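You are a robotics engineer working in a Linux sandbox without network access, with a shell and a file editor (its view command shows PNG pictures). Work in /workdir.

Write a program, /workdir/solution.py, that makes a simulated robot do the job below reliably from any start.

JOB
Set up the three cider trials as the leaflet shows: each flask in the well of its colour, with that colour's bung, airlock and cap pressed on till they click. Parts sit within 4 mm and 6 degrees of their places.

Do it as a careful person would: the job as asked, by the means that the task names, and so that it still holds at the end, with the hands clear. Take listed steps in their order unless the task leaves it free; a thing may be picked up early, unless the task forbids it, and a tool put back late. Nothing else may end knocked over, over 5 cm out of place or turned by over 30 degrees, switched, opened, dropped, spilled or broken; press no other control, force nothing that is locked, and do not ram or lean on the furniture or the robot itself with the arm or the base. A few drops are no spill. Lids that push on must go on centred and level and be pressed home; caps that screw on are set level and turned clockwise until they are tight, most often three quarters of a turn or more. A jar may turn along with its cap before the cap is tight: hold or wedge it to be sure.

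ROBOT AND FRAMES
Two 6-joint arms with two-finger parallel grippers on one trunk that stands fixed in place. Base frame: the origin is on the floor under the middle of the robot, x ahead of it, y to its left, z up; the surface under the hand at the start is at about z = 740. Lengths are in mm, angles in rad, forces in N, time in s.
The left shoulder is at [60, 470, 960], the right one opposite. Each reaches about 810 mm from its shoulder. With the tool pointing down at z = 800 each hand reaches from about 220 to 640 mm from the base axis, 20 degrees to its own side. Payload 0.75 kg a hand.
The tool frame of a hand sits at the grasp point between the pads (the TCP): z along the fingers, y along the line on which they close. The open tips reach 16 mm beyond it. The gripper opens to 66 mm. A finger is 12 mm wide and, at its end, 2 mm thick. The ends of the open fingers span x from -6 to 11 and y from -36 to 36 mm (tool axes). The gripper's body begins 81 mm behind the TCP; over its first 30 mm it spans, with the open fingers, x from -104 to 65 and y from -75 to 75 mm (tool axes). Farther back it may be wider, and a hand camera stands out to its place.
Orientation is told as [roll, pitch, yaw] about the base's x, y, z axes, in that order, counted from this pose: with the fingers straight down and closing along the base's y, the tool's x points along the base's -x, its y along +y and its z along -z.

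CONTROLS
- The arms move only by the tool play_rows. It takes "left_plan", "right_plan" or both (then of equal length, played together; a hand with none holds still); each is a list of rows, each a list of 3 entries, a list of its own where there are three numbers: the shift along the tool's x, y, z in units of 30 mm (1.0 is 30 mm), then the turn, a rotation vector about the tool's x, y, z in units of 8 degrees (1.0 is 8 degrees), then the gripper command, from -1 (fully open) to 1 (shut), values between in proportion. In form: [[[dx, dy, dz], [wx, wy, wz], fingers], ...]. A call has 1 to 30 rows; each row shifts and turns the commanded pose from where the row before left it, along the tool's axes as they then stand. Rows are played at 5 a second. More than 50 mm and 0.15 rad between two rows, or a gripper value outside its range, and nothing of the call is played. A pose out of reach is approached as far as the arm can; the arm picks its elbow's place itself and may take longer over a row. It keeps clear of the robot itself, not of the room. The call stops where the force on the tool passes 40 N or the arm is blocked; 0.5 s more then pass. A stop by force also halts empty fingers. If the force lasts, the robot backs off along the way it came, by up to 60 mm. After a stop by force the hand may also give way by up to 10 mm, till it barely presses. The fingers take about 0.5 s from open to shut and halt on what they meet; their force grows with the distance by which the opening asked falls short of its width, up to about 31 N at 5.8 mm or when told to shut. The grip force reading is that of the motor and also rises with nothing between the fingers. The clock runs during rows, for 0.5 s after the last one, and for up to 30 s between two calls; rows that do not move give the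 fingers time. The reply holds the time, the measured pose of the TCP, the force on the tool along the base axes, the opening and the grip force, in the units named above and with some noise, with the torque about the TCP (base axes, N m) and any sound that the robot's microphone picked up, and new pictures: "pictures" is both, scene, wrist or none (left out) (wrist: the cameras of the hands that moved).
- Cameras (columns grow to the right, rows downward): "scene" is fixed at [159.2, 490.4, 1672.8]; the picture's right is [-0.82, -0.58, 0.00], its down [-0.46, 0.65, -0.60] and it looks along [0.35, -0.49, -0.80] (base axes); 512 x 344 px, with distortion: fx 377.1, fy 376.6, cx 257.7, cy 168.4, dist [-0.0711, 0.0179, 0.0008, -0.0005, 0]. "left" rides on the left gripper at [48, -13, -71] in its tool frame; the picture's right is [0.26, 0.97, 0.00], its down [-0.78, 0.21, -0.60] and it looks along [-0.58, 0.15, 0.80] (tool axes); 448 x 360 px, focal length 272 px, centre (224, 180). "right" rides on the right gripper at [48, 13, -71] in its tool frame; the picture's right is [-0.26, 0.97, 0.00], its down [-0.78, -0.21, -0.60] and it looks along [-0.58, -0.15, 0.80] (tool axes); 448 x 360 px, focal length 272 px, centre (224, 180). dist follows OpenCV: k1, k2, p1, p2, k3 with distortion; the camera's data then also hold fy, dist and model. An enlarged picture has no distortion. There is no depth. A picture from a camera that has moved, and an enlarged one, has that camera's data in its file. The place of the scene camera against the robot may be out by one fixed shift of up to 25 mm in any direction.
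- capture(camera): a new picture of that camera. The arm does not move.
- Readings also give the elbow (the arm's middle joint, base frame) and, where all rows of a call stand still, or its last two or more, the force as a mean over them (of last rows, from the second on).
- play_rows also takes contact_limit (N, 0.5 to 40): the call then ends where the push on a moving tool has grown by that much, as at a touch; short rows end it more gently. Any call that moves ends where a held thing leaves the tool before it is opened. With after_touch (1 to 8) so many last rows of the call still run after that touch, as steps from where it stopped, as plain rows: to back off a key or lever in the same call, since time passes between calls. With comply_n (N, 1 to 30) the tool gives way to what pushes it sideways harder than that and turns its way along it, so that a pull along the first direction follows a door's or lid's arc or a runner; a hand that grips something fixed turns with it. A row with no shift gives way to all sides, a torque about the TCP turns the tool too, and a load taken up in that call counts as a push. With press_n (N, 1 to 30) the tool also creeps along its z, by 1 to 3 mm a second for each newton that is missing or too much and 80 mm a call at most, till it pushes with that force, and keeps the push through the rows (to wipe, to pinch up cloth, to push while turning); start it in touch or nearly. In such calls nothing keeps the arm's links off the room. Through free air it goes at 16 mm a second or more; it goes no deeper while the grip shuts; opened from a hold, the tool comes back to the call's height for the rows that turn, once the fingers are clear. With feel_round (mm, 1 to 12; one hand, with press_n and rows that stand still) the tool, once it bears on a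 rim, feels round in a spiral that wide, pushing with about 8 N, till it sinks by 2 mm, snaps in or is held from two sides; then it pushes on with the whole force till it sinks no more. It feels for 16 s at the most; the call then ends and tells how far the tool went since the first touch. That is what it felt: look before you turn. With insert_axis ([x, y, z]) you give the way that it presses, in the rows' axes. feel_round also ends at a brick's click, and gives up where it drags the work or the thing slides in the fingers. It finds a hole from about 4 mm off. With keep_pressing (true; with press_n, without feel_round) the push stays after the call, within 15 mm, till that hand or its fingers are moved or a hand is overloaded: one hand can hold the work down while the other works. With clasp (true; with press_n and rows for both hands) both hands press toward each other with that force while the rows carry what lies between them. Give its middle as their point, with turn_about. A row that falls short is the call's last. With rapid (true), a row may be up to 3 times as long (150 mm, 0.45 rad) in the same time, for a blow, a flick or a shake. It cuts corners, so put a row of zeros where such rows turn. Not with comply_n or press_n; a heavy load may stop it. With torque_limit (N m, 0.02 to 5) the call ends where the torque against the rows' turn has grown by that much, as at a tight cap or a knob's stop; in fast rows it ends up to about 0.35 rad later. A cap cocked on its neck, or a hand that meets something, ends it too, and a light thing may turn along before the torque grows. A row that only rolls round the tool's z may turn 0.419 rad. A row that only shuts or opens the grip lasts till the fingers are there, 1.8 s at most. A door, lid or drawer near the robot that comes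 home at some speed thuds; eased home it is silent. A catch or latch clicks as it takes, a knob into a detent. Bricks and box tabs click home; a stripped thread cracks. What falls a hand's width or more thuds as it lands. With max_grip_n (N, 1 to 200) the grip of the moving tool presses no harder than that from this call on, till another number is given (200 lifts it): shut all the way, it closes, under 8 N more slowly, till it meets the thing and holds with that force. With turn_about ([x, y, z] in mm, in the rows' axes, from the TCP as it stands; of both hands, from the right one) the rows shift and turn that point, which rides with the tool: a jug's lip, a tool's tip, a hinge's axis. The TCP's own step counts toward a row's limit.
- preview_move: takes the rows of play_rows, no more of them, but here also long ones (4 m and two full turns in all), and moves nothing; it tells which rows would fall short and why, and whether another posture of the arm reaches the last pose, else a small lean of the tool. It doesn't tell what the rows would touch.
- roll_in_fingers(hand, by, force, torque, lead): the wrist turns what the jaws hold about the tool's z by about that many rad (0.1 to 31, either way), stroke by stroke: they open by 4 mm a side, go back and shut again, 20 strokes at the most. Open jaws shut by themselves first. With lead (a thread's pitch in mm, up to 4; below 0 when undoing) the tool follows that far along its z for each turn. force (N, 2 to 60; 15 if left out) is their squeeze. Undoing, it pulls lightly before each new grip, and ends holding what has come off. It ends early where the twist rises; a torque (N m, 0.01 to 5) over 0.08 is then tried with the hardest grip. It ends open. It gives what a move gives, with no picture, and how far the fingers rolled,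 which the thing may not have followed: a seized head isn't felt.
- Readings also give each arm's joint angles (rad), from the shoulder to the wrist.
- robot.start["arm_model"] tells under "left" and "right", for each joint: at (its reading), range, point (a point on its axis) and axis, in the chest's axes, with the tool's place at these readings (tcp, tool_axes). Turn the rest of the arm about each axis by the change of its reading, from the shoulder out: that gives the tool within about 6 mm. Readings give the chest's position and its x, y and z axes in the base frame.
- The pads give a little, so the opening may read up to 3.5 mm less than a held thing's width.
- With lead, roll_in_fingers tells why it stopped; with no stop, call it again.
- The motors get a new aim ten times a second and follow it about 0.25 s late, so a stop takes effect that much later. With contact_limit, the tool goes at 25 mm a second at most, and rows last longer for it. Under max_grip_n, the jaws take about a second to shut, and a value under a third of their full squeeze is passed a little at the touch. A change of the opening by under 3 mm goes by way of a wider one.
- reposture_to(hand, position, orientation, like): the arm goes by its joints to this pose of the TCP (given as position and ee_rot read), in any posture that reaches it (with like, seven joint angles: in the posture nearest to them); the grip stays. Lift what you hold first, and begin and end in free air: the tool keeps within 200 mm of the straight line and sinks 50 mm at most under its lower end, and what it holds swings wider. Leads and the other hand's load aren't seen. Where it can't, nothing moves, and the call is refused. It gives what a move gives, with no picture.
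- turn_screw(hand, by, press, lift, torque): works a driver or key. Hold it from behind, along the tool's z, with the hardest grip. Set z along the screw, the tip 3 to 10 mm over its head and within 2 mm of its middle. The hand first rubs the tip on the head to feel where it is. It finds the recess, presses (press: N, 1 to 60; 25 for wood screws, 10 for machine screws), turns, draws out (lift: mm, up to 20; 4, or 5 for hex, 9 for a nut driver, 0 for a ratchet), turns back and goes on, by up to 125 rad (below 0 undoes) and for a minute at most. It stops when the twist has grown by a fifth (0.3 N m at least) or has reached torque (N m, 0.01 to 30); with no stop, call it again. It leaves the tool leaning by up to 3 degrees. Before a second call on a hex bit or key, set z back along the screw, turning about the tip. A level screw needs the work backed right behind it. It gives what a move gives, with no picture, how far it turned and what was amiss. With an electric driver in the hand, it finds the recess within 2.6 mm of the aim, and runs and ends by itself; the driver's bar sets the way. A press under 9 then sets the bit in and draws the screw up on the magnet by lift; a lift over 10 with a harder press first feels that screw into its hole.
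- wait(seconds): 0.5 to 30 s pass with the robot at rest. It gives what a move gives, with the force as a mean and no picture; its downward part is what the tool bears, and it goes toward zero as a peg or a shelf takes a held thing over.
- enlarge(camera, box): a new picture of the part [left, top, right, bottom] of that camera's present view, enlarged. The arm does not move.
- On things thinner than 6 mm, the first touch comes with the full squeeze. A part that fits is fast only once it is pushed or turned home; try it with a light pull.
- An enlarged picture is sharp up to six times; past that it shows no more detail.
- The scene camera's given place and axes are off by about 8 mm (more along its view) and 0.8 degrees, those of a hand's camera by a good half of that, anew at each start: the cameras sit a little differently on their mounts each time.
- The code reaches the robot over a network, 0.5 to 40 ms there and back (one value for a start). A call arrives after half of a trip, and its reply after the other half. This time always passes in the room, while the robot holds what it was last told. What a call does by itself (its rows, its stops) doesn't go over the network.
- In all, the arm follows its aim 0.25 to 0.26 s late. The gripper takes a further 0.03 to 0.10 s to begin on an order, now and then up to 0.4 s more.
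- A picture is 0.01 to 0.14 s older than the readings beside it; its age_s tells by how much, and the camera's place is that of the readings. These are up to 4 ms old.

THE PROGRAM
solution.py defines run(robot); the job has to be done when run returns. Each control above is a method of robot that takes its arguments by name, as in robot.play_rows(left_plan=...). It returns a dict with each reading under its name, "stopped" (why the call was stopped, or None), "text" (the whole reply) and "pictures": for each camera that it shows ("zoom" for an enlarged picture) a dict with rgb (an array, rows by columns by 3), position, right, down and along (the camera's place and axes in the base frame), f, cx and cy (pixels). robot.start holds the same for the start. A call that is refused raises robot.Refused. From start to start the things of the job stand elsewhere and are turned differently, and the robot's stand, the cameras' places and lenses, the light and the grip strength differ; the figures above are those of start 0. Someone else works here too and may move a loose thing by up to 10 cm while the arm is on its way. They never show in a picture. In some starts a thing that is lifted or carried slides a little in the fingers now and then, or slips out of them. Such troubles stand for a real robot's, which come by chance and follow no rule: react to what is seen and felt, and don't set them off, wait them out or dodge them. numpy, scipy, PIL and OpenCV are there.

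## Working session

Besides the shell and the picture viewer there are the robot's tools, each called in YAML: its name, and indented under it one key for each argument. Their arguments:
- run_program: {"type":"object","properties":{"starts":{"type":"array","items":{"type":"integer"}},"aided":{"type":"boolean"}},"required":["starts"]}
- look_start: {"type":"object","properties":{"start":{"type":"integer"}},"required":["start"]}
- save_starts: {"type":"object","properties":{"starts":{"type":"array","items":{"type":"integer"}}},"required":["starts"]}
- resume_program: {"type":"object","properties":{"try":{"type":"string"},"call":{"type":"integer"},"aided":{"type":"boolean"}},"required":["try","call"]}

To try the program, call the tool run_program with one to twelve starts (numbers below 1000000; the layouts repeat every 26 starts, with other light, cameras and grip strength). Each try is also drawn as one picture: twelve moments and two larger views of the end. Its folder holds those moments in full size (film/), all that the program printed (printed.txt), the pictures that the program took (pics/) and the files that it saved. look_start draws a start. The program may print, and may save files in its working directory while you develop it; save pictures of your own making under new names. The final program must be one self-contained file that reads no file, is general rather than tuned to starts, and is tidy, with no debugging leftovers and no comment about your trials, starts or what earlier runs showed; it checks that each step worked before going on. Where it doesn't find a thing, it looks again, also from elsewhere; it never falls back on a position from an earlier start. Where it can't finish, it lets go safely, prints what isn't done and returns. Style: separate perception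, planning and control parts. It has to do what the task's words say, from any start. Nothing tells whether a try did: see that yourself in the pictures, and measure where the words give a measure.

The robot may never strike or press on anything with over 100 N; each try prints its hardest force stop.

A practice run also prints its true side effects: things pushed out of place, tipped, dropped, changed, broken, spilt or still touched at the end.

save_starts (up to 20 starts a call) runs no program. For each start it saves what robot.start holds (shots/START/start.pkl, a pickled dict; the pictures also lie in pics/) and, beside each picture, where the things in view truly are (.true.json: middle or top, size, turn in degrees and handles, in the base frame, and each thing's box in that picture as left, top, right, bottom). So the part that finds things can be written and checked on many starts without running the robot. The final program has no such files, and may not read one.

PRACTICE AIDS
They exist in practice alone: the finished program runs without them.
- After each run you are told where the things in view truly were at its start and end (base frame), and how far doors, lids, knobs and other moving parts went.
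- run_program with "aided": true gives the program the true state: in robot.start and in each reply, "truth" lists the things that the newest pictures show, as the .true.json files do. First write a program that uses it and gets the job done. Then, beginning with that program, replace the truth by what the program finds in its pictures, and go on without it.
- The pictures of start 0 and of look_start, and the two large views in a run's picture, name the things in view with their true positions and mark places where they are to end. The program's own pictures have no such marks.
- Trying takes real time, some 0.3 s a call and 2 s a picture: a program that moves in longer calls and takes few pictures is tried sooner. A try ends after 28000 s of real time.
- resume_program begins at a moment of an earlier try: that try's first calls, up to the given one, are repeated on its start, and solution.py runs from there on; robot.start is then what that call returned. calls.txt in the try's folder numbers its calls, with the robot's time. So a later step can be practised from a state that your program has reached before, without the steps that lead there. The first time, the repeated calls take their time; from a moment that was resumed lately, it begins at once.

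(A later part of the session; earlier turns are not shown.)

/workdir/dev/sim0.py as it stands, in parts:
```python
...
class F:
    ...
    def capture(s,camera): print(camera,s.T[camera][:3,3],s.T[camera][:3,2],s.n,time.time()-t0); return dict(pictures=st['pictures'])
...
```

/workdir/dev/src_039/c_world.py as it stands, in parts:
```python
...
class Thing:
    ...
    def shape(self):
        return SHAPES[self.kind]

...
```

```bash
cd /workdir && cp dev/final_039.py solution.py && cat src/e_control.py
```

```text
# ======================================================================================
# Control
# ======================================================================================

class Setback(Exception):
    """A step did not work out; it may be tried again. The weight is what that costs of the job's patience."""

    def __init__(self, reason, weight=1):
        super().__init__(reason)
        self.weight = weight


class Arm:
    """Moves one arm. Its aim, the commanded posture, runs ahead of the joints by their sag and friction."""

    OWN_SAG = np.array([0, 3.6, 1.5, 28, 5.9, 0]) * 1e-3
    LOAD_SAG = np.array([0, 4.7, 6.0, 60, 19, 0]) * 1e-3
    FRICTION = np.array([4.5, 1.3, 3.3, 1.3, 1.5, 4.0]) * 1e-3
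    FRICTION_PER_TORQUE = np.array([0, 1.6, 0.7, 0, 0, 0]) * 1e-3
    MOST_MISS = 22.0  # A hand that ends farther than this from where it was sent is held up.

    def __init__(self, robot, hand):
        self.robot, self.world, self.hand = robot, robot.world, hand
        self.model = self.world.arms[hand]
        self.kinematics = self.model.kinematics
        self.aim, self.borne, self.fingers = None, 0.0, -1.0

    @property
    def q(self):
        return self.model.state.q

    @property
    def opening(self):
        return self.model.state.opening

    def read(self, reply):
        q = self.kinematics.solve(read_pose(reply, self.hand))
        rough = self.kinematics.from_reading(reply[f"{self.hand}_joint angles"])
        if not np.abs(q - rough).max() < 0.03:
            q = rough
        if self.aim is None:
            self.aim = self.aim_at_rest(q, self.borne)
        self.model.take(ArmState(q, reply[f"{self.hand}_opening"], self.kinematics.gravity(q, self.borne)))

    # ---- the joints' softness

    def aim_at_rest(self, q, load):
        """The aim that would hold the posture if there were no friction."""
        own = self.kinematics.gravity(q, 0.0)
        return q - self.OWN_SAG * own - self.LOAD_SAG * (self.kinematics.gravity(q, load) - own)

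    def friction(self, q):
        """How far the aim must run ahead of each joint before that moves."""
        return self.FRICTION + self.FRICTION_PER_TORQUE * np.abs(self.kinematics.gravity(q, self.borne))

    def lag(self):
        return self.aim - self.aim_at_rest(self.q, self.borne)

    def got_to(self, q):
        return norm((self.kinematics.forward(q) - self.kinematics.forward(self.q))[:3, 3]) < self.MOST_MISS

    # ---- rows

    def within_reach(self, postures):
        if np.isnan(postures).any():
            raise Setback(f"the {self.hand} hand cannot reach that far")
        return postures

    def row(self, step=np.eye(4)):
        return [(step[:3, 3] / 30).tolist(), (rotation_vector(step) / (8 * DEG)).round(8).tolist(), self.fingers]

    def rows_through(self, aims):
        poses, rows = self.kinematics.forward(aims), []
        for before, after in zip(poses, poses[1:]):
            step = inverse(before) @ after
            parts = int(max(norm(step[:3, 3]) / 48, norm(rotation_vector(step)) / 0.145)) + 1
            stations = [blend(before, after, share) for share in np.linspace(0, 1, parts + 1)]
            rows += [self.row(inverse(a) @ b) for a, b in zip(stations, stations[1:])]
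        return rows + [self.row()]

    def play(self, aims):
        """Takes the aim through these, and notices if the arm is stopped or a held thing is gone."""
        aims = self.within_reach(np.array([self.aim, *aims]))
        rows = self.rows_through(aims)
        for part in np.array_split(np.arange(len(rows)), -(-len(rows) // 30)):
            reply = self.robot.call("play_rows", **{f"{self.hand}_plan": [rows[i] for i in part]}, pictures="none")
            held = self.world.held_by(self.hand)
            if held and self.opening < 3:
                self.world.lost(held)
                self.borne, self.aim = 0.0, self.aim_at_rest(self.q, 0.0)
                raise Setback(f"the {held} slipped out of the fingers")
            if reply["stopped"]:
                self.aim = self.aim_at_rest(self.q, self.borne)
                raise Setback(f"the {self.hand} hand was stopped: {reply['stopped']}")
        self.aim = aims[-1]

    def set_opening(self, opening):
        self.fingers = float(np.clip(1 - 2 * opening / FULL_OPENING, -1, 1))
        self.play([])

    # ---- moves by the joints

    def aims_for(self, path, lag):
        """The aims that take the joints through the readings, and the lag that they have come to at the end."""
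        aims, path = [], np.array(path)
        for step, friction, aim in zip(np.diff([self.q, *path], axis=0), self.friction(path),
                                       self.aim_at_rest(path, self.borne)):
            lag = np.clip(lag + 6 * step, -friction, friction)
            aims.append(aim + lag)
        return np.array(aims), lag

    def aims_without_turn(self, path, lag, point):
        """Like aims_for, but only a point of the tool keeps to the path, and the commanded axes stay as they are.

        As the joints' lags change, the tool will then truly turn, and the path is bent to allow for that.
        If it would turn by much, the plain aims are the better ones.
        """
        axes, tools = self.kinematics.forward(self.aim)[:3, :3], self.kinematics.forward(np.array(path))
        turn, points = np.zeros(3), tools[:, :3, :3] @ point + tools[:, :3, 3]
        for _ in range(40):
            turned = rotation(turn) @ tools[:, :3, :3]
            aims, last_lag = self.aims_for(self.kinematics.solve(make_pose(points - turned @ point, turned)), lag)
            _, wrists, _, aimed = self.kinematics.links(self.within_reach(aims))
            turn += 0.1 * rotation_vector(axes @ aimed[-1, :3, :3].T)
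        if norm(turn) > 1.5 * DEG:
            return self.aims_for(path, lag)
        return self.kinematics.solve(make_pose(wrists + self.kinematics.hand * axes[:, 2], axes)), last_lag

    def follow(self, path, push=None, point=None):
        """Goes through joint readings: in free air, or in touch and bearing down with the push.

        If only a point of the tool matters, the rows are mere shifts, which repeat far better than turns.
        """
        lag = self.lag()
        self.borne = self.world.load(self.hand) - (push or 0) / GRAVITY
        aims, lag = self.aims_for(path, lag) if point is None else self.aims_without_turn(path, lag, point)
        self.play(aims)
        if push is None and self.got_to(path[-1]):
            # A joint that has just run trails by its friction, any other by no more; the rest is the model's error.
            friction = self.friction(self.q)
            lag = np.where(np.abs(lag) > 0.9 * friction, lag, self.lag().clip(-friction, friction))
            self.aim = self.aim_at_rest(self.q, self.borne) + lag

    def paced(self, start, poses, pace):
        """Joint readings from the start through true poses, at most pace mm apart, eased in and out."""
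        readings = self.model.reading_for(np.array(poses), self.world.load(self.hand))
        corners = np.vstack([start, self.within_reach(readings)])
        effort = np.cumsum([0, *(self.kinematics.efforts(corners, lever=300) + 1e-6)])
        count = int(effort[-1] / pace) + 1
        speed = np.convolve(np.ones(count), np.ones(3 if count > 2 else 1))
        stations = np.cumsum(speed) / speed.sum() * effort[-1]
        return [*np.column_stack([np.interp(stations, effort, joint) for joint in corners.T])]

    def travel(self, legs):
        """Goes along the legs of a path, each a row of true postures, and back if it is held up; tells which."""
        path, pace = [self.q], 30 if self.world.held_by(self.hand) else 45
        for leg in legs:
            path += self.paced(path[-1], self.kinematics.forward(leg[1:]), pace)
        self.follow(path[1:])
        if not (arrived := self.got_to(path[-1])):
            self.follow(path[-2::-1])
        return arrived

    def slide(self, goal, push=None):
        """Goes straight to a true pose."""
        start = self.model.tool()
        count = int(norm(goal[:3, 3] - start[:3, 3]) / 25) + 1
        poses = [blend(start, goal, (i + 1) / count) for i in range(count)]
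        self.follow(self.paced(self.q, poses, pace=12), push)

    def back_out(self, distance):
        """Raises the open hand along its pads."""
        self.get_to(backed_out(self.model.tool(), distance))

    def rise(self, height):
        self.get_to(shifted(self.model.tool(), UP * height))

    def get_to(self, goal):
        """Slides to a pose, and once more if a push that was left over has used up much of the way."""
        self.slide(goal)
        if norm(goal[:3, 3] - self.model.tool()[:3, 3]) > 12:
            self.slide(goal)

    def relax(self):
        """Stops pushing and stops bearing, and stays where it is."""
        self.borne = 0.0
        self.play([self.aim_at_rest(self.q, 0.0)])

    # ---- fine moves

    def unturned(self, goal, point):
        """The tool with its axes as they are, and with one of its points where the goal has it."""
        tool = self.model.tool()
        return shifted(tool, transform(goal, point) - transform(tool, point))

    def shift(self, goal, point, push):
        """Takes a point of the tool to where the goal has it."""
        self.follow(self.paced(self.q, [self.unturned(goal, point)], pace=12), push, point)

    def run_in(self, goal):
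        """The shift to a pose a little above the goal, from which waist, shoulder and elbow all have
        some way to run, the last two in the sense in which they would go on downwards."""
        size = 2.0 if self.borne > 0.2 else 1.0
        starts = shifted(backed_out(goal, 6 * size), circle(2.2 * size, 0, 24))
        q = self.kinematics.solve(goal)
        strokes = ((q - self.kinematics.solve(starts)) / self.friction(q))[:, :3]
        strokes *= np.sign(q - self.kinematics.solve(shifted(goal, UP)))[:3] * [0, 1, 1] + [1, 0, 0]
        strokes[:, 0] = np.abs(strokes[:, 0])
        return starts[np.nan_to_num(strokes.min(axis=1), nan=-9).argmax(), :3, 3] - goal[:3, 3]

    def settle(self, goal, point, tolerance, leeway=2.5):
        """Comes down to a true pose till a point of the tool is within the tolerance of its place there.

        Each try takes the same run-in, so that friction holds the joints back alike and the miss can be made good.
        If it gets no closer, the tolerance times the leeway will do.
        """
        run_in = self.run_in(goal)
        if norm(rotation_vector(goal @ inverse(self.model.tool()))) > 2 * DEG:
            self.slide(shifted(goal, run_in))
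        held_up = []
        for allowance in (1, 1, 1, 1.2, 1.5, 2):
            end, path = self.unturned(goal, point), [self.q]
            for share in (1, 1, 0.6, 0.25, 0):
                path += self.paced(path[-1], [shifted(end, share * run_in)], pace=12)
            self.follow(path[1:], point=point)
            miss = transform(goal, point) - transform(self.model.tool(), point)
            held_up.append(miss[2] < -3)
            if norm(miss / tolerance) < allowance or sum(held_up[-2:]) == 2:
                break
        if norm(miss / tolerance) > leeway:
            raise Setback(f"the {self.hand} hand does not get where it is sent")


class Robot:
    """The two arms and their cameras; every reply goes into the world model."""

    def __init__(self, robot, world):
        self.robot, self.world = robot, world
        self.arms = {hand: Arm(self, hand) for hand in HANDS}
        self.read(robot.start)

    def read(self, reply):
        for hand, arm in self.arms.items():
            if f"{hand}_position" in reply:
                arm.read(reply)
        if re.search("snap|click", str(reply.get("heard"))):
            self.world.heard_click()

    def call(self, control, **arguments):
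        try:
            reply = getattr(self.robot, control)(**arguments)
        except self.robot.Refused as refusal:
            raise Setback(f"{control} was refused: {refusal}") from refusal
        self.read(reply)
        return reply

    def picture(self, hand, window=None):
        """A new picture of a hand's camera, or an enlarged one of a window of its view."""
        if window is None:
            data = self.call("capture", camera=hand)["pictures"][hand]
        else:
            data = self.call("enlarge", camera=hand, box=window)["pictures"]["zoom"]
        return Picture(hand, data, {name: arm.state for name, arm in self.world.arms.items()})
```

```bash
cd /workdir && awk 'NR>=57 && NR<=160' runs/039_start324/calls.txt | awk '{printf "%s:%s:%s  ", $1,$2,substr($4,1,4)}'; python - <<'E'
import cv2,numpy as np,glob
fs=sorted(glob.glob('/workdir/runs/039_start324/film/*.png'))[3:8]
ims=[cv2.imread(f) for f in fs]; print(ims[0].shape)
h,w=ims[0].shape[:2]
cv2.imwrite('/workdir/dev/m0.png',np.hstack([cv2.resize(i[int(.35*h):int(.85*h),int(.25*w):int(.75*w)],None,fx=1.5*512/w,fy=1.5*512/w,interpolation=cv2.INTER_CUBIC) for i in ims]))
E
cat > solution.py <<'E'
def run(robot):
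    s=robot.start
    print({k:s[k] for k in ('left_position','right_position','left_opening','right_opening') if k in s})
    r=robot.capture(camera='scene')
    print([(t['name'],t['centre'],t['tilt']) for t in r.get('truth') or [] if t['name']=='green bung' or 'airlock' in t['name']])
E
```

```text
57:113.0:play  58:128.2:play  59:133.0:play  60:137.2:play  61:137.2:capt  62:137.5:enla  63:138.3:play  64:142.1:play  65:145.7:play  66:147.4:play  67:149.2:play  68:151.0:play  69:151.9:play  70:153.8:play  71:163.9:play  72:169.4:play  73:169.4:enla  74:171.3:play  75:172.2:play  76:173.1:play  77:174.1:play  78:176.0:play  79:176.7:play  80:193.5:play  81:197.6:play  82:197.6:capt  83:198.1:enla  84:200.2:play  85:204.9:play  86:205.0:capt  87:206.8:play  88:206.9:capt  89:208.8:play  90:209.7:play  91:211.6:play  92:219.7:play  93:219.7:enla  94:221.6:play  95:222.7:play  96:223.7:play  97:224.8:play  98:226.7:play  99:227.4:play  100:252.8:play  101:257.2:play  102:257.3:capt  103:257.6:enla  104:269.6:play  105:272.6:play  106:272.6:capt  107:274.4:play  108:274.4:capt  109:276.3:play  110:277.7:play  111:279.7:play  112:284.9:play  113:284.9:enla  114:288.2:play  115:290.1:play  116:291.3:play  117:292.2:play  118:294.1:play  119:295.1:play  120:302.2:play  121:304.9:play  122:305.0:capt  123:305.2:enla  124:306.1:play  125:308.1:play  126:308.1:capt  127:309.9:play  128:309.9:capt  129:311.7:play  130:313.2:play  131:315.1:play  132:332.3:play  133:333.2:play  134:336.2:play  135:336.2:capt  136:337.2:enla  137:339.9:play  138:339.9:capt  139:340.9:enla  140:342.0:play  141:342.0:enla  142:344.0:play  143:345.0:play  144:345.9:play  145:346.9:play  146:347.8:play  147:348.8:play  148:349.7:play  149:349.7:enla  150:350.9:play  151:352.8:play  152:353.6:play  153:357.7:play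  154:362.7:play  155:362.7:capt  156:363.0:enla  157:363.8:play  158:366.1:play  159:366.1:capt  160:367.9:play  (400, 640, 3)
```

View /workdir/dev/m0.png

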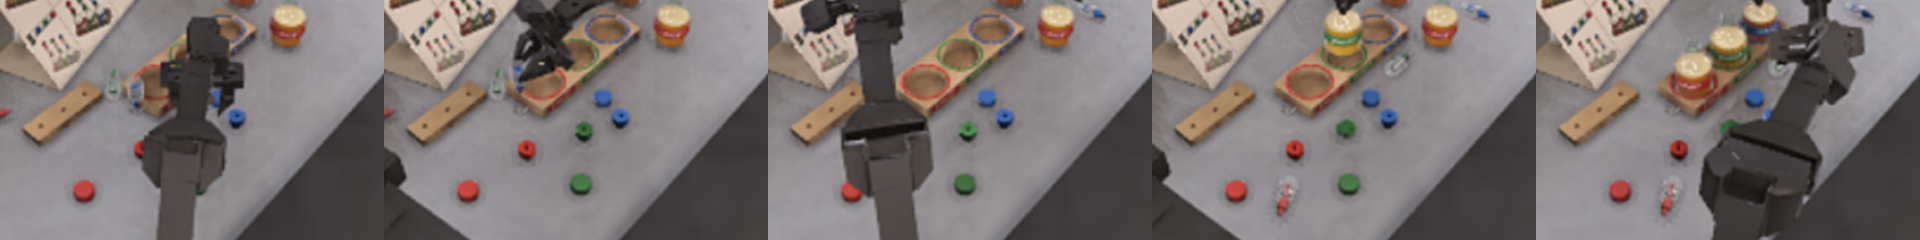

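resume_program:
  try: "039_start324"
  call: 111
  aided: true

```text
start 324: the program ran to its end; ended at 280 s after 1 calls; force stops 0; side effects: tf airlock green is still touched; picture: runs/043_start324/film.png
truly, at the start (base frame, mm): sweet cider flask middle [435.0, -357.0, 805.0], turned -139.0 degrees; sharp cider flask middle [523.0, -619.0, 805.0], turned 50.0 degrees; bitter cider flask middle [602.0, -405.0, 805.0], turned -6.0 degrees; red bung middle [451.0, 103.0, 754.0], turned -44.0 degrees; red airlock middle [743.0, 238.0, 756.0], turned 156.0 degrees; red cap middle [474.0, 235.0, 748.0], turned -96.0 degrees; green bung middle [546.0, 186.0, 754.0], turned 116.0 degrees; green airlock middle [626.0, 10.0, 756.0], turned -137.0 degrees; green cap middle [328.0, 89.0, 748.0], turned -178.0 degrees; blue bung middle [365.0, -78.0, 754.0], turned -56.0 degrees; blue airlock middle [544.0, 24.0, 784.0], turned 173.0 degrees; blue cap middle [432.0, -104.0, 748.0], turned -27.0 degrees
truly, at the end (base frame, mm): sweet cider flask middle [435.0, -357.0, 805.0], turned -139.0 degrees; sharp cider flask middle [523.0, -619.0, 805.0], turned 50.0 degrees; bitter cider flask middle [602.0, -405.0, 805.0], turned -6.0 degrees; red bung middle [451.0, 103.0, 754.0], turned -44.0 degrees; red airlock middle [393.0, 189.0, 756.0], turned 30.0 degrees; red cap middle [474.0, 235.0, 748.0], turned -96.0 degrees; green bung middle [398.0, -4.0, 754.0], turned 92.0 degrees; green airlock middle [626.0, 1.0, 798.0], turned -158.0 degrees; green cap middle [328.0, 89.0, 748.0], turned -178.0 degrees; blue bung middle [365.0, -78.0, 754.0], turned -56.0 degrees; blue airlock middle [413.0, -486.0, 756.0], turned 89.0 degrees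; blue cap middle [432.0, -104.0, 748.0], turned -27.0 degrees; airlock stand middle [645.0, 135.0, 750.0], turned -90.0 degrees; cider trial leaflet middle [854.0, -78.0, 873.0], turned -73.0 degrees
{'left_position': [610.9, 48.6, 812.9], 'right_position': [438.0, -480.4, 809.1], 'left_opening': 31.2, 'right_opening': 66.1}
[('red airlock', [393.0, 189.0, 756.0], 90), ('green bung', [398.0, -4.0, 754.0], 0), ('green airlock', [626.0, 1.0, 798.0], 90), ('blue airlock', [413.0, -486.0, 756.0], 90), ('airlock stand', [645.0, 135.0, 750.0], 0)]
```

resume_program:
  try: "039_start324"
  call: 113
  aided: true

```text
start 324: the program ran to its end; ended at 285 s after 1 calls; force stops 0; side effects: tf airlock green is still touched; picture: runs/044_start324/film.png
truly, at the start (base frame, mm): sweet cider flask middle [435.0, -357.0, 805.0], turned -139.0 degrees; sharp cider flask middle [523.0, -619.0, 805.0], turned 50.0 degrees; bitter cider flask middle [602.0, -405.0, 805.0], turned -6.0 degrees; red bung middle [451.0, 103.0, 754.0], turned -44.0 degrees; red airlock middle [743.0, 238.0, 756.0], turned 156.0 degrees; red cap middle [474.0, 235.0, 748.0], turned -96.0 degrees; green bung middle [546.0, 186.0, 754.0], turned 116.0 degrees; green airlock middle [626.0, 10.0, 756.0], turned -137.0 degrees; green cap middle [328.0, 89.0, 748.0], turned -178.0 degrees; blue bung middle [365.0, -78.0, 754.0], turned -56.0 degrees; blue airlock middle [544.0, 24.0, 784.0], turned 173.0 degrees; blue cap middle [432.0, -104.0, 748.0], turned -27.0 degrees
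truly, at the end (base frame, mm): sweet cider flask middle [435.0, -357.0, 805.0], turned -139.0 degrees; sharp cider flask middle [523.0, -619.0, 805.0], turned 50.0 degrees; bitter cider flask middle [602.0, -405.0, 805.0], turned -6.0 degrees; red bung middle [451.0, 103.0, 754.0], turned -44.0 degrees; red airlock middle [393.0, 189.0, 756.0], turned 30.0 degrees; red cap middle [474.0, 235.0, 748.0], turned -96.0 degrees; green bung middle [398.0, -4.0, 754.0], turned 92.0 degrees; green airlock middle [354.0, -203.0, 791.0], turned -172.0 degrees; blue airlock middle [413.0, -486.0, 756.0], turned 89.0 degrees; blue cap middle [432.0, -104.0, 748.0], turned -27.0 degrees; airlock stand middle [645.0, 135.0, 750.0], turned -90.0 degrees
{'left_position': [351.0, -154.5, 805.2], 'right_position': [438.4, -480.6, 809.0], 'left_opening': 31.4, 'right_opening': 66.1}
[('red airlock', [393.0, 189.0, 756.0], 90), ('green bung', [398.0, -4.0, 754.0], 0), ('green airlock', [354.0, -203.0, 791.0], 92), ('blue airlock', [413.0, -486.0, 756.0], 90), ('airlock stand', [645.0, 135.0, 750.0], 0)]
```

resume_program:
  try: "039_start324"
  call: 119
  aided: true

```text
start 324: the program ran to its end; ended at 295 s after 1 calls; force stops 0; side effects: none; picture: runs/045_start324/film.png
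truly, at the start (base frame, mm): sweet cider flask middle [435.0, -357.0, 805.0], turned -139.0 degrees; sharp cider flask middle [523.0, -619.0, 805.0], turned 50.0 degrees; bitter cider flask middle [602.0, -405.0, 805.0], turned -6.0 degrees; red bung middle [451.0, 103.0, 754.0], turned -44.0 degrees; red airlock middle [743.0, 238.0, 756.0], turned 156.0 degrees; red cap middle [474.0, 235.0, 748.0], turned -96.0 degrees; green bung middle [546.0, 186.0, 754.0], turned 116.0 degrees; green airlock middle [626.0, 10.0, 756.0], turned -137.0 degrees; green cap middle [328.0, 89.0, 748.0], turned -178.0 degrees; blue bung middle [365.0, -78.0, 754.0], turned -56.0 degrees; blue airlock middle [544.0, 24.0, 784.0], turned 173.0 degrees; blue cap middle [432.0, -104.0, 748.0], turned -27.0 degrees
truly, at the end (base frame, mm): sweet cider flask middle [435.0, -357.0, 805.0], turned -139.0 degrees; sharp cider flask middle [523.0, -619.0, 805.0], turned 50.0 degrees; bitter cider flask middle [602.0, -405.0, 805.0], turned -6.0 degrees; red bung middle [451.0, 103.0, 754.0], turned -44.0 degrees; red airlock middle [393.0, 189.0, 756.0], turned 30.0 degrees; red cap middle [474.0, 235.0, 748.0], turned -96.0 degrees; green bung middle [416.0, -3.0, 756.0], turned 106.0 degrees; green airlock middle [446.0, -226.0, 756.0], turned -180.0 degrees; blue airlock middle [413.0, -486.0, 756.0], turned 89.0 degrees; blue cap middle [432.0, -104.0, 748.0], turned -27.0 degrees; airlock stand middle [645.0, 135.0, 750.0], turned -90.0 degrees
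{'left_position': [340.7, -161.3, 815.8], 'right_position': [438.3, -480.7, 809.0], 'left_opening': 66.1, 'right_opening': 66.1}
[('red airlock', [393.0, 189.0, 756.0], 90), ('green bung', [416.0, -3.0, 756.0], 64), ('green airlock', [446.0, -226.0, 756.0], 90), ('blue airlock', [413.0, -486.0, 756.0], 90), ('airlock stand', [645.0, 135.0, 750.0], 0)]
```

```bash
cd /workdir && cp solution.py dev/probe.txt; cp dev/final_039.py solution.py && sed -n 1,330p src/d_planning.py
```

```text
# ======================================================================================
# Planning
# ======================================================================================

ROBOT_BODY = [Solid(box((-300, 185), (-700, 700), (600, 838)))] + [
    Solid(box((-60, 150), (y - 90, y + 90), (800, 1030))) for y in (-470, 470)]
STRAY_FLASK = Solid(revolved([(140, 0), (140, SHAPES["flask"].height)]))
FINGER_GAP = 7.0
CARRYING_GAP = {"flask": 20, "bung": 30, "airlock": 30, "cap": 30}  # Over the mouth into which each is to go.
EASY_TORQUE, MOST_TORQUE = 10.8, 11.8
TIP_CENTRE = np.array([np.mean(TIP_X), 0, TIP_Z])


class Room:
    """The table and a set of solids to keep clear of."""

    ENOUGH = 60.0

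    def __init__(self, solids):
        self.solids = solids
        self.lows = np.array([solid.corners.min(axis=0) for solid in self.solids])
        self.highs = np.array([solid.corners.max(axis=0) for solid in self.solids])

    def gap(self, points, enough=ENOUGH):
        """The least distance of the points from the solids, up to what is enough."""
        lows, highs, least = self.lows - enough, self.highs + enough, enough
        for i in np.nonzero(np.all((lows < points.max(axis=0)) & (highs > points.min(axis=0)), axis=1))[0]:
            near = points[np.all((points > lows[i]) & (points < highs[i]), axis=1)]
            least = self.solids[i].distance(near).min(initial=least)
        return least

    def clearance(self, kinematics, q, opening, load=()):
        """How free an arm is; the farther a part is from the fingertips, the more room it asks for."""
        elbow, wrist, _, tool = kinematics.links(q)
        fingers, body = transform(tool, finger_skin(opening)), transform(tool, BODY_SKIN)
        gaps = [self.gap(fingers), fingers[:, 2].min() - TABLE + 8,
                self.gap(body) - 4, body[:, 2].min() - TABLE - 4,
                self.gap(np.linspace((elbow + wrist) / 2, wrist, 6), 2 * self.ENOUGH) - FOREARM_RADIUS - 8]
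        if len(load):
            carried = transform(tool, load)
            gaps += [self.gap(carried), carried[:, 2].min() - TABLE]
        return min(gaps)


@dataclass(eq=False)
class Grip:
    """The tool's pose in a round thing's frame, up to a spin about the thing's axis.

    The fingers come down at least as far apart as the opening, and shut to between the two widths.
    """
    pose: np.ndarray
    widths: tuple
    opening: float
    cost: float = 0.0
    square: bool = True


def grips_on(width, floor, overshoot, tilts, flips=(0,)):
    """Grips square to the axis, whose fingertips end at the floor's height and reach a little past it."""
    grips = []
    for tilt, flip in itertools.product(np.array(tilts) * DEG, flips):
        axes = leaning(0, tilt) @ turn_z(flip * np.pi)
        tip = np.array([overshoot, 0, np.ptp(TIP_X) / 2]) * np.sin(tilt) + UP * floor
        grips.append(Grip(make_pose(tip - axes @ TIP_CENTRE, axes), (width, width), width + 2 * FINGER_GAP))
    return grips


GRIPS = {
    "flask": grips_on(36, 104, 12, range(0, 61, 5)),
    "bung": grips_on(34, 19, 7, range(0, 56, 5)) + grips_on(34, 19.5, 7, (130, 135, 140), flips=(0, 1)),
    "cap": grips_on(39, 3.5, 7, range(0, 56, 5)) + grips_on(39, 6.5, 7, (130, 135, 140), flips=(0, 1)),
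    "airlock": grips_on(32, 44, 9, range(10, 91, 5), flips=(0, 1)),
}

# Where else a part can be held: the height of a point on its axis, how far past that the fingers reach, the tool's
# tilts from the axis, the angle of the closing line from square to it (both in degrees), the width there, a cost.
HOLDS = {
    "flask": [],
    "bung": [*((24, past, range(0, 66, 5), 0, 34, 0.5 + abs(past) / 6) for past in (-7, 0, 7)),
             (22, 0, range(70, 151, 10), 0, 34, 4.0), (20, 0, range(155, 176, 10), 0, 34, 6.0),
             (8, 0, range(70, 181, 10), 0, 24.8, 5.0), (14.5, 0, range(70, 111, 10), 90, 29, 5.0)],
    "cap": [*((10, past, range(0, 66, 5), 0, 39, 0.5 + abs(past) / 6) for past in (-7, 0, 5, 9, 12)),
            (8, 0, range(70, 151, 10), 0, 39, 4.0), (6, 0, range(155, 176, 10), 0, 39, 6.0),
            (8, 0, range(70, 111, 10), 90, 16, 5.0)],
    "airlock": [*((height, 0, range(30, 151, 10), 0, 32, 0.5) for height in (39, 49, 60, 70)),
                (21, 0, range(60, 151, 5), 0, 15.6, 1.0), (8, 0, range(60, 121, 10), 0, 7.6, 3.0),
                (4, 0, range(130, 151, 4), 0, 7.6, 3.0)],
}


@functools.cache
def makeshift_grips(kind):
    """Grips that only serve to move a part: on any hold, also askew or with one finger close by."""
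    skin, grips = np.vstack([solid.surface(3) for solid in SHAPES[kind].body]), []
    for height, past, tilts, closing, width, cost in HOLDS[kind]:
        for tilt, roll in itertools.product(tilts, range(0, 360, 10)):
            axes = leaning(0, tilt * DEG) @ turn_z(roll * DEG)
            skew = abs(np.arcsin(min(abs(axes[2, 1]), 1)) / DEG - closing)
            pose = make_pose([past, 0, height] - axes @ (TIP_CENTRE - 4.5 * UP), axes)
            local = transform(inverse(pose), skin)
            between = local[covered(FINGER_END[:, ::2], local[:, ::2], 0.0), 1]
            spare = np.ptp(between) - width
            for gaps in ((6, 6), (2, 8), (8, 2)) if skew < 36 and -2 < spare < 14 else ():
                low, high = between.min() - gaps[0], between.max() + gaps[1]
                price = cost + 0.1 * abs(spare) + (skew / 24) ** 2 + 1.5 * (gaps[0] != gaps[1])
                if high - low < FULL_OPENING and (tilt % 180 or roll == 0):
                    grips.append(Grip(shifted(pose, axes[:, 1] * (low + high) / 2), (width, width + max(spare, 0)),
                                      high - low, price, square=False))
    return grips


@dataclass
class Stance:
    """A hand holding a thing at one place, and how wide it can open there."""
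    hand: str
    grip: Grip
    pose: np.ndarray
    tool: np.ndarray
    q: np.ndarray
    opening: float
    cost: float


class Site:
    """A place of a thing, with the best stance there for each hand and grip."""

    GOOD_CLEARANCE = 10.0

    def __init__(self, world, kind, pose, room, grips=None, pressing=False, spins=None, least_clearance=2.0, floor=1.0):
        self.world, self.room, self.least_clearance, self.floor = world, room, least_clearance, TABLE + floor
        self.grips = GRIPS[kind] if grips is None else grips
        if spins is None:
            spins = np.arange(-150, -29, 3) if is_lying(pose) else np.arange(0, 360, 7.5)
        self.poses = pose @ make_pose(axes=turn_z(np.array(spins) * DEG))
        self.tools = self.poses @ np.reshape([grip.pose for grip in self.grips], (-1, 1, 4, 4))
        self.rise = 45.0 + (WELL_DEPTH if kind == "flask" else 0)
        common = 3.2 * self.tools[..., 2, 1] ** 2 + 0.5 * (1 - self.tools[..., 2, 2] ** 2) * (1 + pressing)
        common += np.array([grip.cost for grip in self.grips])[:, None]
        for mishap, likeness in itertools.product(world.mishaps, ([0.25, 15], [0.08, 4])):
            common += 1.5 * np.all(np.abs(self.tools - mishap)[..., 2:] < likeness, axis=(-1, -2))
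        self.postures, self.costs, self.stances = {}, {}, {}
        for hand, arm in world.arms.items():
            q, above = arm.posture(self.tools), arm.posture(backed_out(self.tools, self.rise))
            cost = common + arm.kinematics.strain(q, pressing) + 0.5 * np.abs(q - above).max(axis=-1)
            if kind == "flask":
                torque = arm.kinematics.gravity(q, SHAPES[kind].mass)[..., 1]
                cost += np.where(pressing & (torque > MOST_TORQUE), np.inf, (torque - EASY_TORQUE).clip(0) ** 2)
            self.postures[hand], self.costs[hand] = q, np.nan_to_num(cost, nan=np.inf, posinf=np.inf)

    def bounds(self, hand):
        return self.costs[hand].min(axis=1)

    def stance(self, hand, index):
        if (hand, index) not in self.stances:
            best = None
            for spin in np.argsort(self.costs[hand][index]):
                if self.costs[hand][index, spin] >= (best.cost if best else np.inf):
                    break
                best = cheapest(best, self.tried(hand, index, spin))
            self.stances[hand, index] = best
        return self.stances[hand, index]

    def tried(self, hand, index, spin):
        arm, grip, tool = self.world.arms[hand], self.grips[index], self.tools[index, spin]
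        q = self.postures[hand][index, spin]

        def clearance(opening):
            if transform(tool, finger_skin(opening))[:, 2].min() < self.floor:
                return -np.inf
            least = self.room.clearance(arm.kinematics, q, opening)
            for distance in (20, self.rise) if least > self.least_clearance else ():
                above = arm.kinematics.solve(backed_out(tool, distance))
                least = min(least, self.room.clearance(arm.kinematics, above, opening))
            return least

        least = clearance(grip.opening)
        if least < self.least_clearance:
            return None
        openings = (opening for opening in (FULL_OPENING, min(grip.opening + 8, FULL_OPENING))
                    if clearance(opening) > min(least, self.GOOD_CLEARANCE) - 0.5)
        cost = self.costs[hand][index, spin] + 2 * (max(self.GOOD_CLEARANCE - least, 0) / 8) ** 2 + max(-least, 0)
        return Stance(hand, grip, self.poses[spin], tool, q, next(openings, grip.opening), cost)


@dataclass
class Transfer:
    """The stances in which one hand takes a thing and, unless it is to go onto the table, puts it home."""
    take: Stance
    bring: Stance = None

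    @property
    def cost(self):
        return self.take.cost + (self.bring.cost if self.bring else 0.0)


def cheapest(*options):
    return min(filter(None, options), key=lambda option: option.cost, default=None)


def transfer_bounds(*sites):
    return sorted((bound, hand, index) for hand in HANDS
                  for index, bound in enumerate(sum(site.bounds(hand) for site in sites)))


def best_transfer(*sites, limit=np.inf):
    """The best hand and grip for one site, or for two one after the other; None if they cost over the limit."""
    best = None
    for bound, hand, index in transfer_bounds(*sites):
        if bound >= limit:
            break
        stances = list(itertools.takewhile(bool, (site.stance(hand, index) for site in sites)))
        if len(stances) == len(sites) and Transfer(*stances).cost < limit:
            best = Transfer(*stances)
            limit = best.cost
    return best


class Roadmap:
    """Finds a short free path for one arm, through raised postures or, if need be, through random ones.

    What the hand holds is kept low, so that it would not fall far, and a flask is kept upright.
    """

    MARGIN = 24.0
    SKIMMING = 8.0  # A flask's foot may pass over things by this much closer than the margin.
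    HEIGHTS = (870, 930, 990, 1050, 1110)

    def __init__(self, world, hand, room, goal, tight_way):
        self.room, self.arm, self.tight_way = room, world.arms[hand], tight_way
        self.kinematics, self.load, self.flask = self.arm.kinematics, world.carried_skin(hand), None
        self.low = self.arm.tool()[2, 3]
        if (held := world.held_by(hand)) and held.kind == "flask":
            self.flask = world.local_pose(held)
            self.low = TABLE + RACK_HEIGHT + CARRYING_GAP["flask"] + inverse(self.flask)[2, 3]
            self.load = transform(self.flask, np.maximum(held.shape.skin, [-np.inf, -np.inf, self.SKIMMING]))
        self.nodes, self.legs = [self.kinematics.solve(self.arm.tool()), goal], {}
        self.ends = [(self.kinematics.forward(q)[:3, 3], self.clearance(q)) for q in self.nodes]

    def clearance(self, q):
        return self.room.clearance(self.kinematics, q, self.arm.state.opening, self.load)

    def is_free(self, q):
        """Near its ends a path may be as tight as they are."""
        position = self.kinematics.forward(q)[:3, 3]
        needs = (gap - 2 + 0.2 * max(norm(position - at) - self.tight_way, 0) for at, gap in self.ends)
        return self.clearance(q) >= min(self.MARGIN, *needs)

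    def upright(self, postures, heights=None):
        """The postures, turned about the tool so that a held flask stands upright, and then at the heights."""
        if self.flask is None:
            return postures
        tools = self.kinematics.forward(postures)
        for tool in tools:
            tool[:3, :3] = shortest_turn(tool[:3, :3] @ self.flask[:3, 2], UP) @ tool[:3, :3]
        if heights is not None:
            tools[:, 2, 3] = heights
        return self.kinematics.solve(tools)

    def add(self, postures):
        postures = self.upright(np.reshape(postures, (-1, 6)))
        self.nodes += [q for q in postures[self.kinematics.allows(postures)] if self.is_free(q)]

    def raised(self, q):
        """The posture at greater heights, drawn in as far as it must be."""
        tool, inward = self.kinematics.forward(q), -turn_z(q[0])[:, 0] * np.arange(0, 200, 20)[:, None]
        for height in self.HEIGHTS:
            postures = self.arm.posture(shifted(tool, inward + UP * (height - tool[2, 3])))
            if height > tool[2, 3] + 25:
                yield from postures[np.abs(postures - q).max(axis=1) < 1.3][:1]

    def lowered(self, start, goal):
        """Postures at the height for carrying a flask, spread between the two and some way around them."""
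        first, last = sorted([start, goal], key=lambda q: q[0])
        for waist in np.arange(first[0] - 0.25, last[0] + 0.3, 0.1):
            q = np.array([waist, *(np.interp(waist, (first[0], last[0]), ends) for ends in zip(first[1:], last[1:]))])
            tool, outward = self.kinematics.forward(q), turn_z(waist)[:, 0] * np.arange(-200, 161, 40)[:, None]
            yield self.arm.posture(shifted(tool, outward + UP * (self.low - tool[2, 3])))

    def heights(self, postures):
        return self.kinematics.forward(np.array(postures))[:, 2, 3]

    def free_leg(self, a, b):
        """Postures from one to the other by the joints; None if the arm cannot go that way."""
        count = int(self.kinematics.effort(a, b) / 20) + 2
        leg = np.vstack([a, self.upright(np.linspace(a, b, count), np.linspace(*self.heights([a, b]), count))[1:]])
        if self.flask is not None:
            torques = self.kinematics.gravity(leg, SHAPES["flask"].mass)[:, 1]
            if not (self.kinematics.allows(leg[1:], slack=0.1).all() and np.abs(np.diff(leg, axis=0)).max() < 0.4
                    and torques.max() < max(MOST_TORQUE, torques[0], torques[-1]) + 0.1):
                return None
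        return leg if all(map(self.is_free, leg[1:-1])) else None

    def search(self):
        """Tries the shortest path that is left, again and again, till all its legs are free."""
        nodes = np.array(self.nodes)
        lengths = self.kinematics.effort(*np.broadcast_arrays(nodes[:, None], nodes)) + 40
        if len(self.load):
            rises = (self.heights(nodes) - self.low).clip(0)
            lengths *= 1 + (rises[:, None] + rises) / 80
        while True:
            distances, following = dijkstra(lengths.T, indices=1, return_predecessors=True)
            if np.isinf(distances[0]):
                return None
            node, legs = 0, []
            while node != 1:
                pair = node, following[node]
                if pair not in self.legs:
                    self.legs[pair] = self.free_leg(*nodes[list(pair)])
                if self.legs[pair] is None:
                    lengths[pair] = lengths[pair[::-1]] = np.inf
                    break
                legs.append(self.legs[pair])
                node = pair[1]
            else:
                return legs

    def path(self):
        start, goal = self.nodes
        if np.isnan(self.nodes).any():
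            return None
        self.add([q for anchor in (start, (start + goal) / 2, goal) for q in self.raised(anchor)])
        if self.flask is not None:
            self.add(list(self.lowered(start, goal)))
        if legs := self.search():
            return legs
        random = np.random.default_rng(0)
        for spread, anchor in itertools.product((0.12, 0.3), (start, (start + goal) / 2, goal)):
            self.add(anchor + random.normal(0, spread, (20, 6)))
        return self.search()
```

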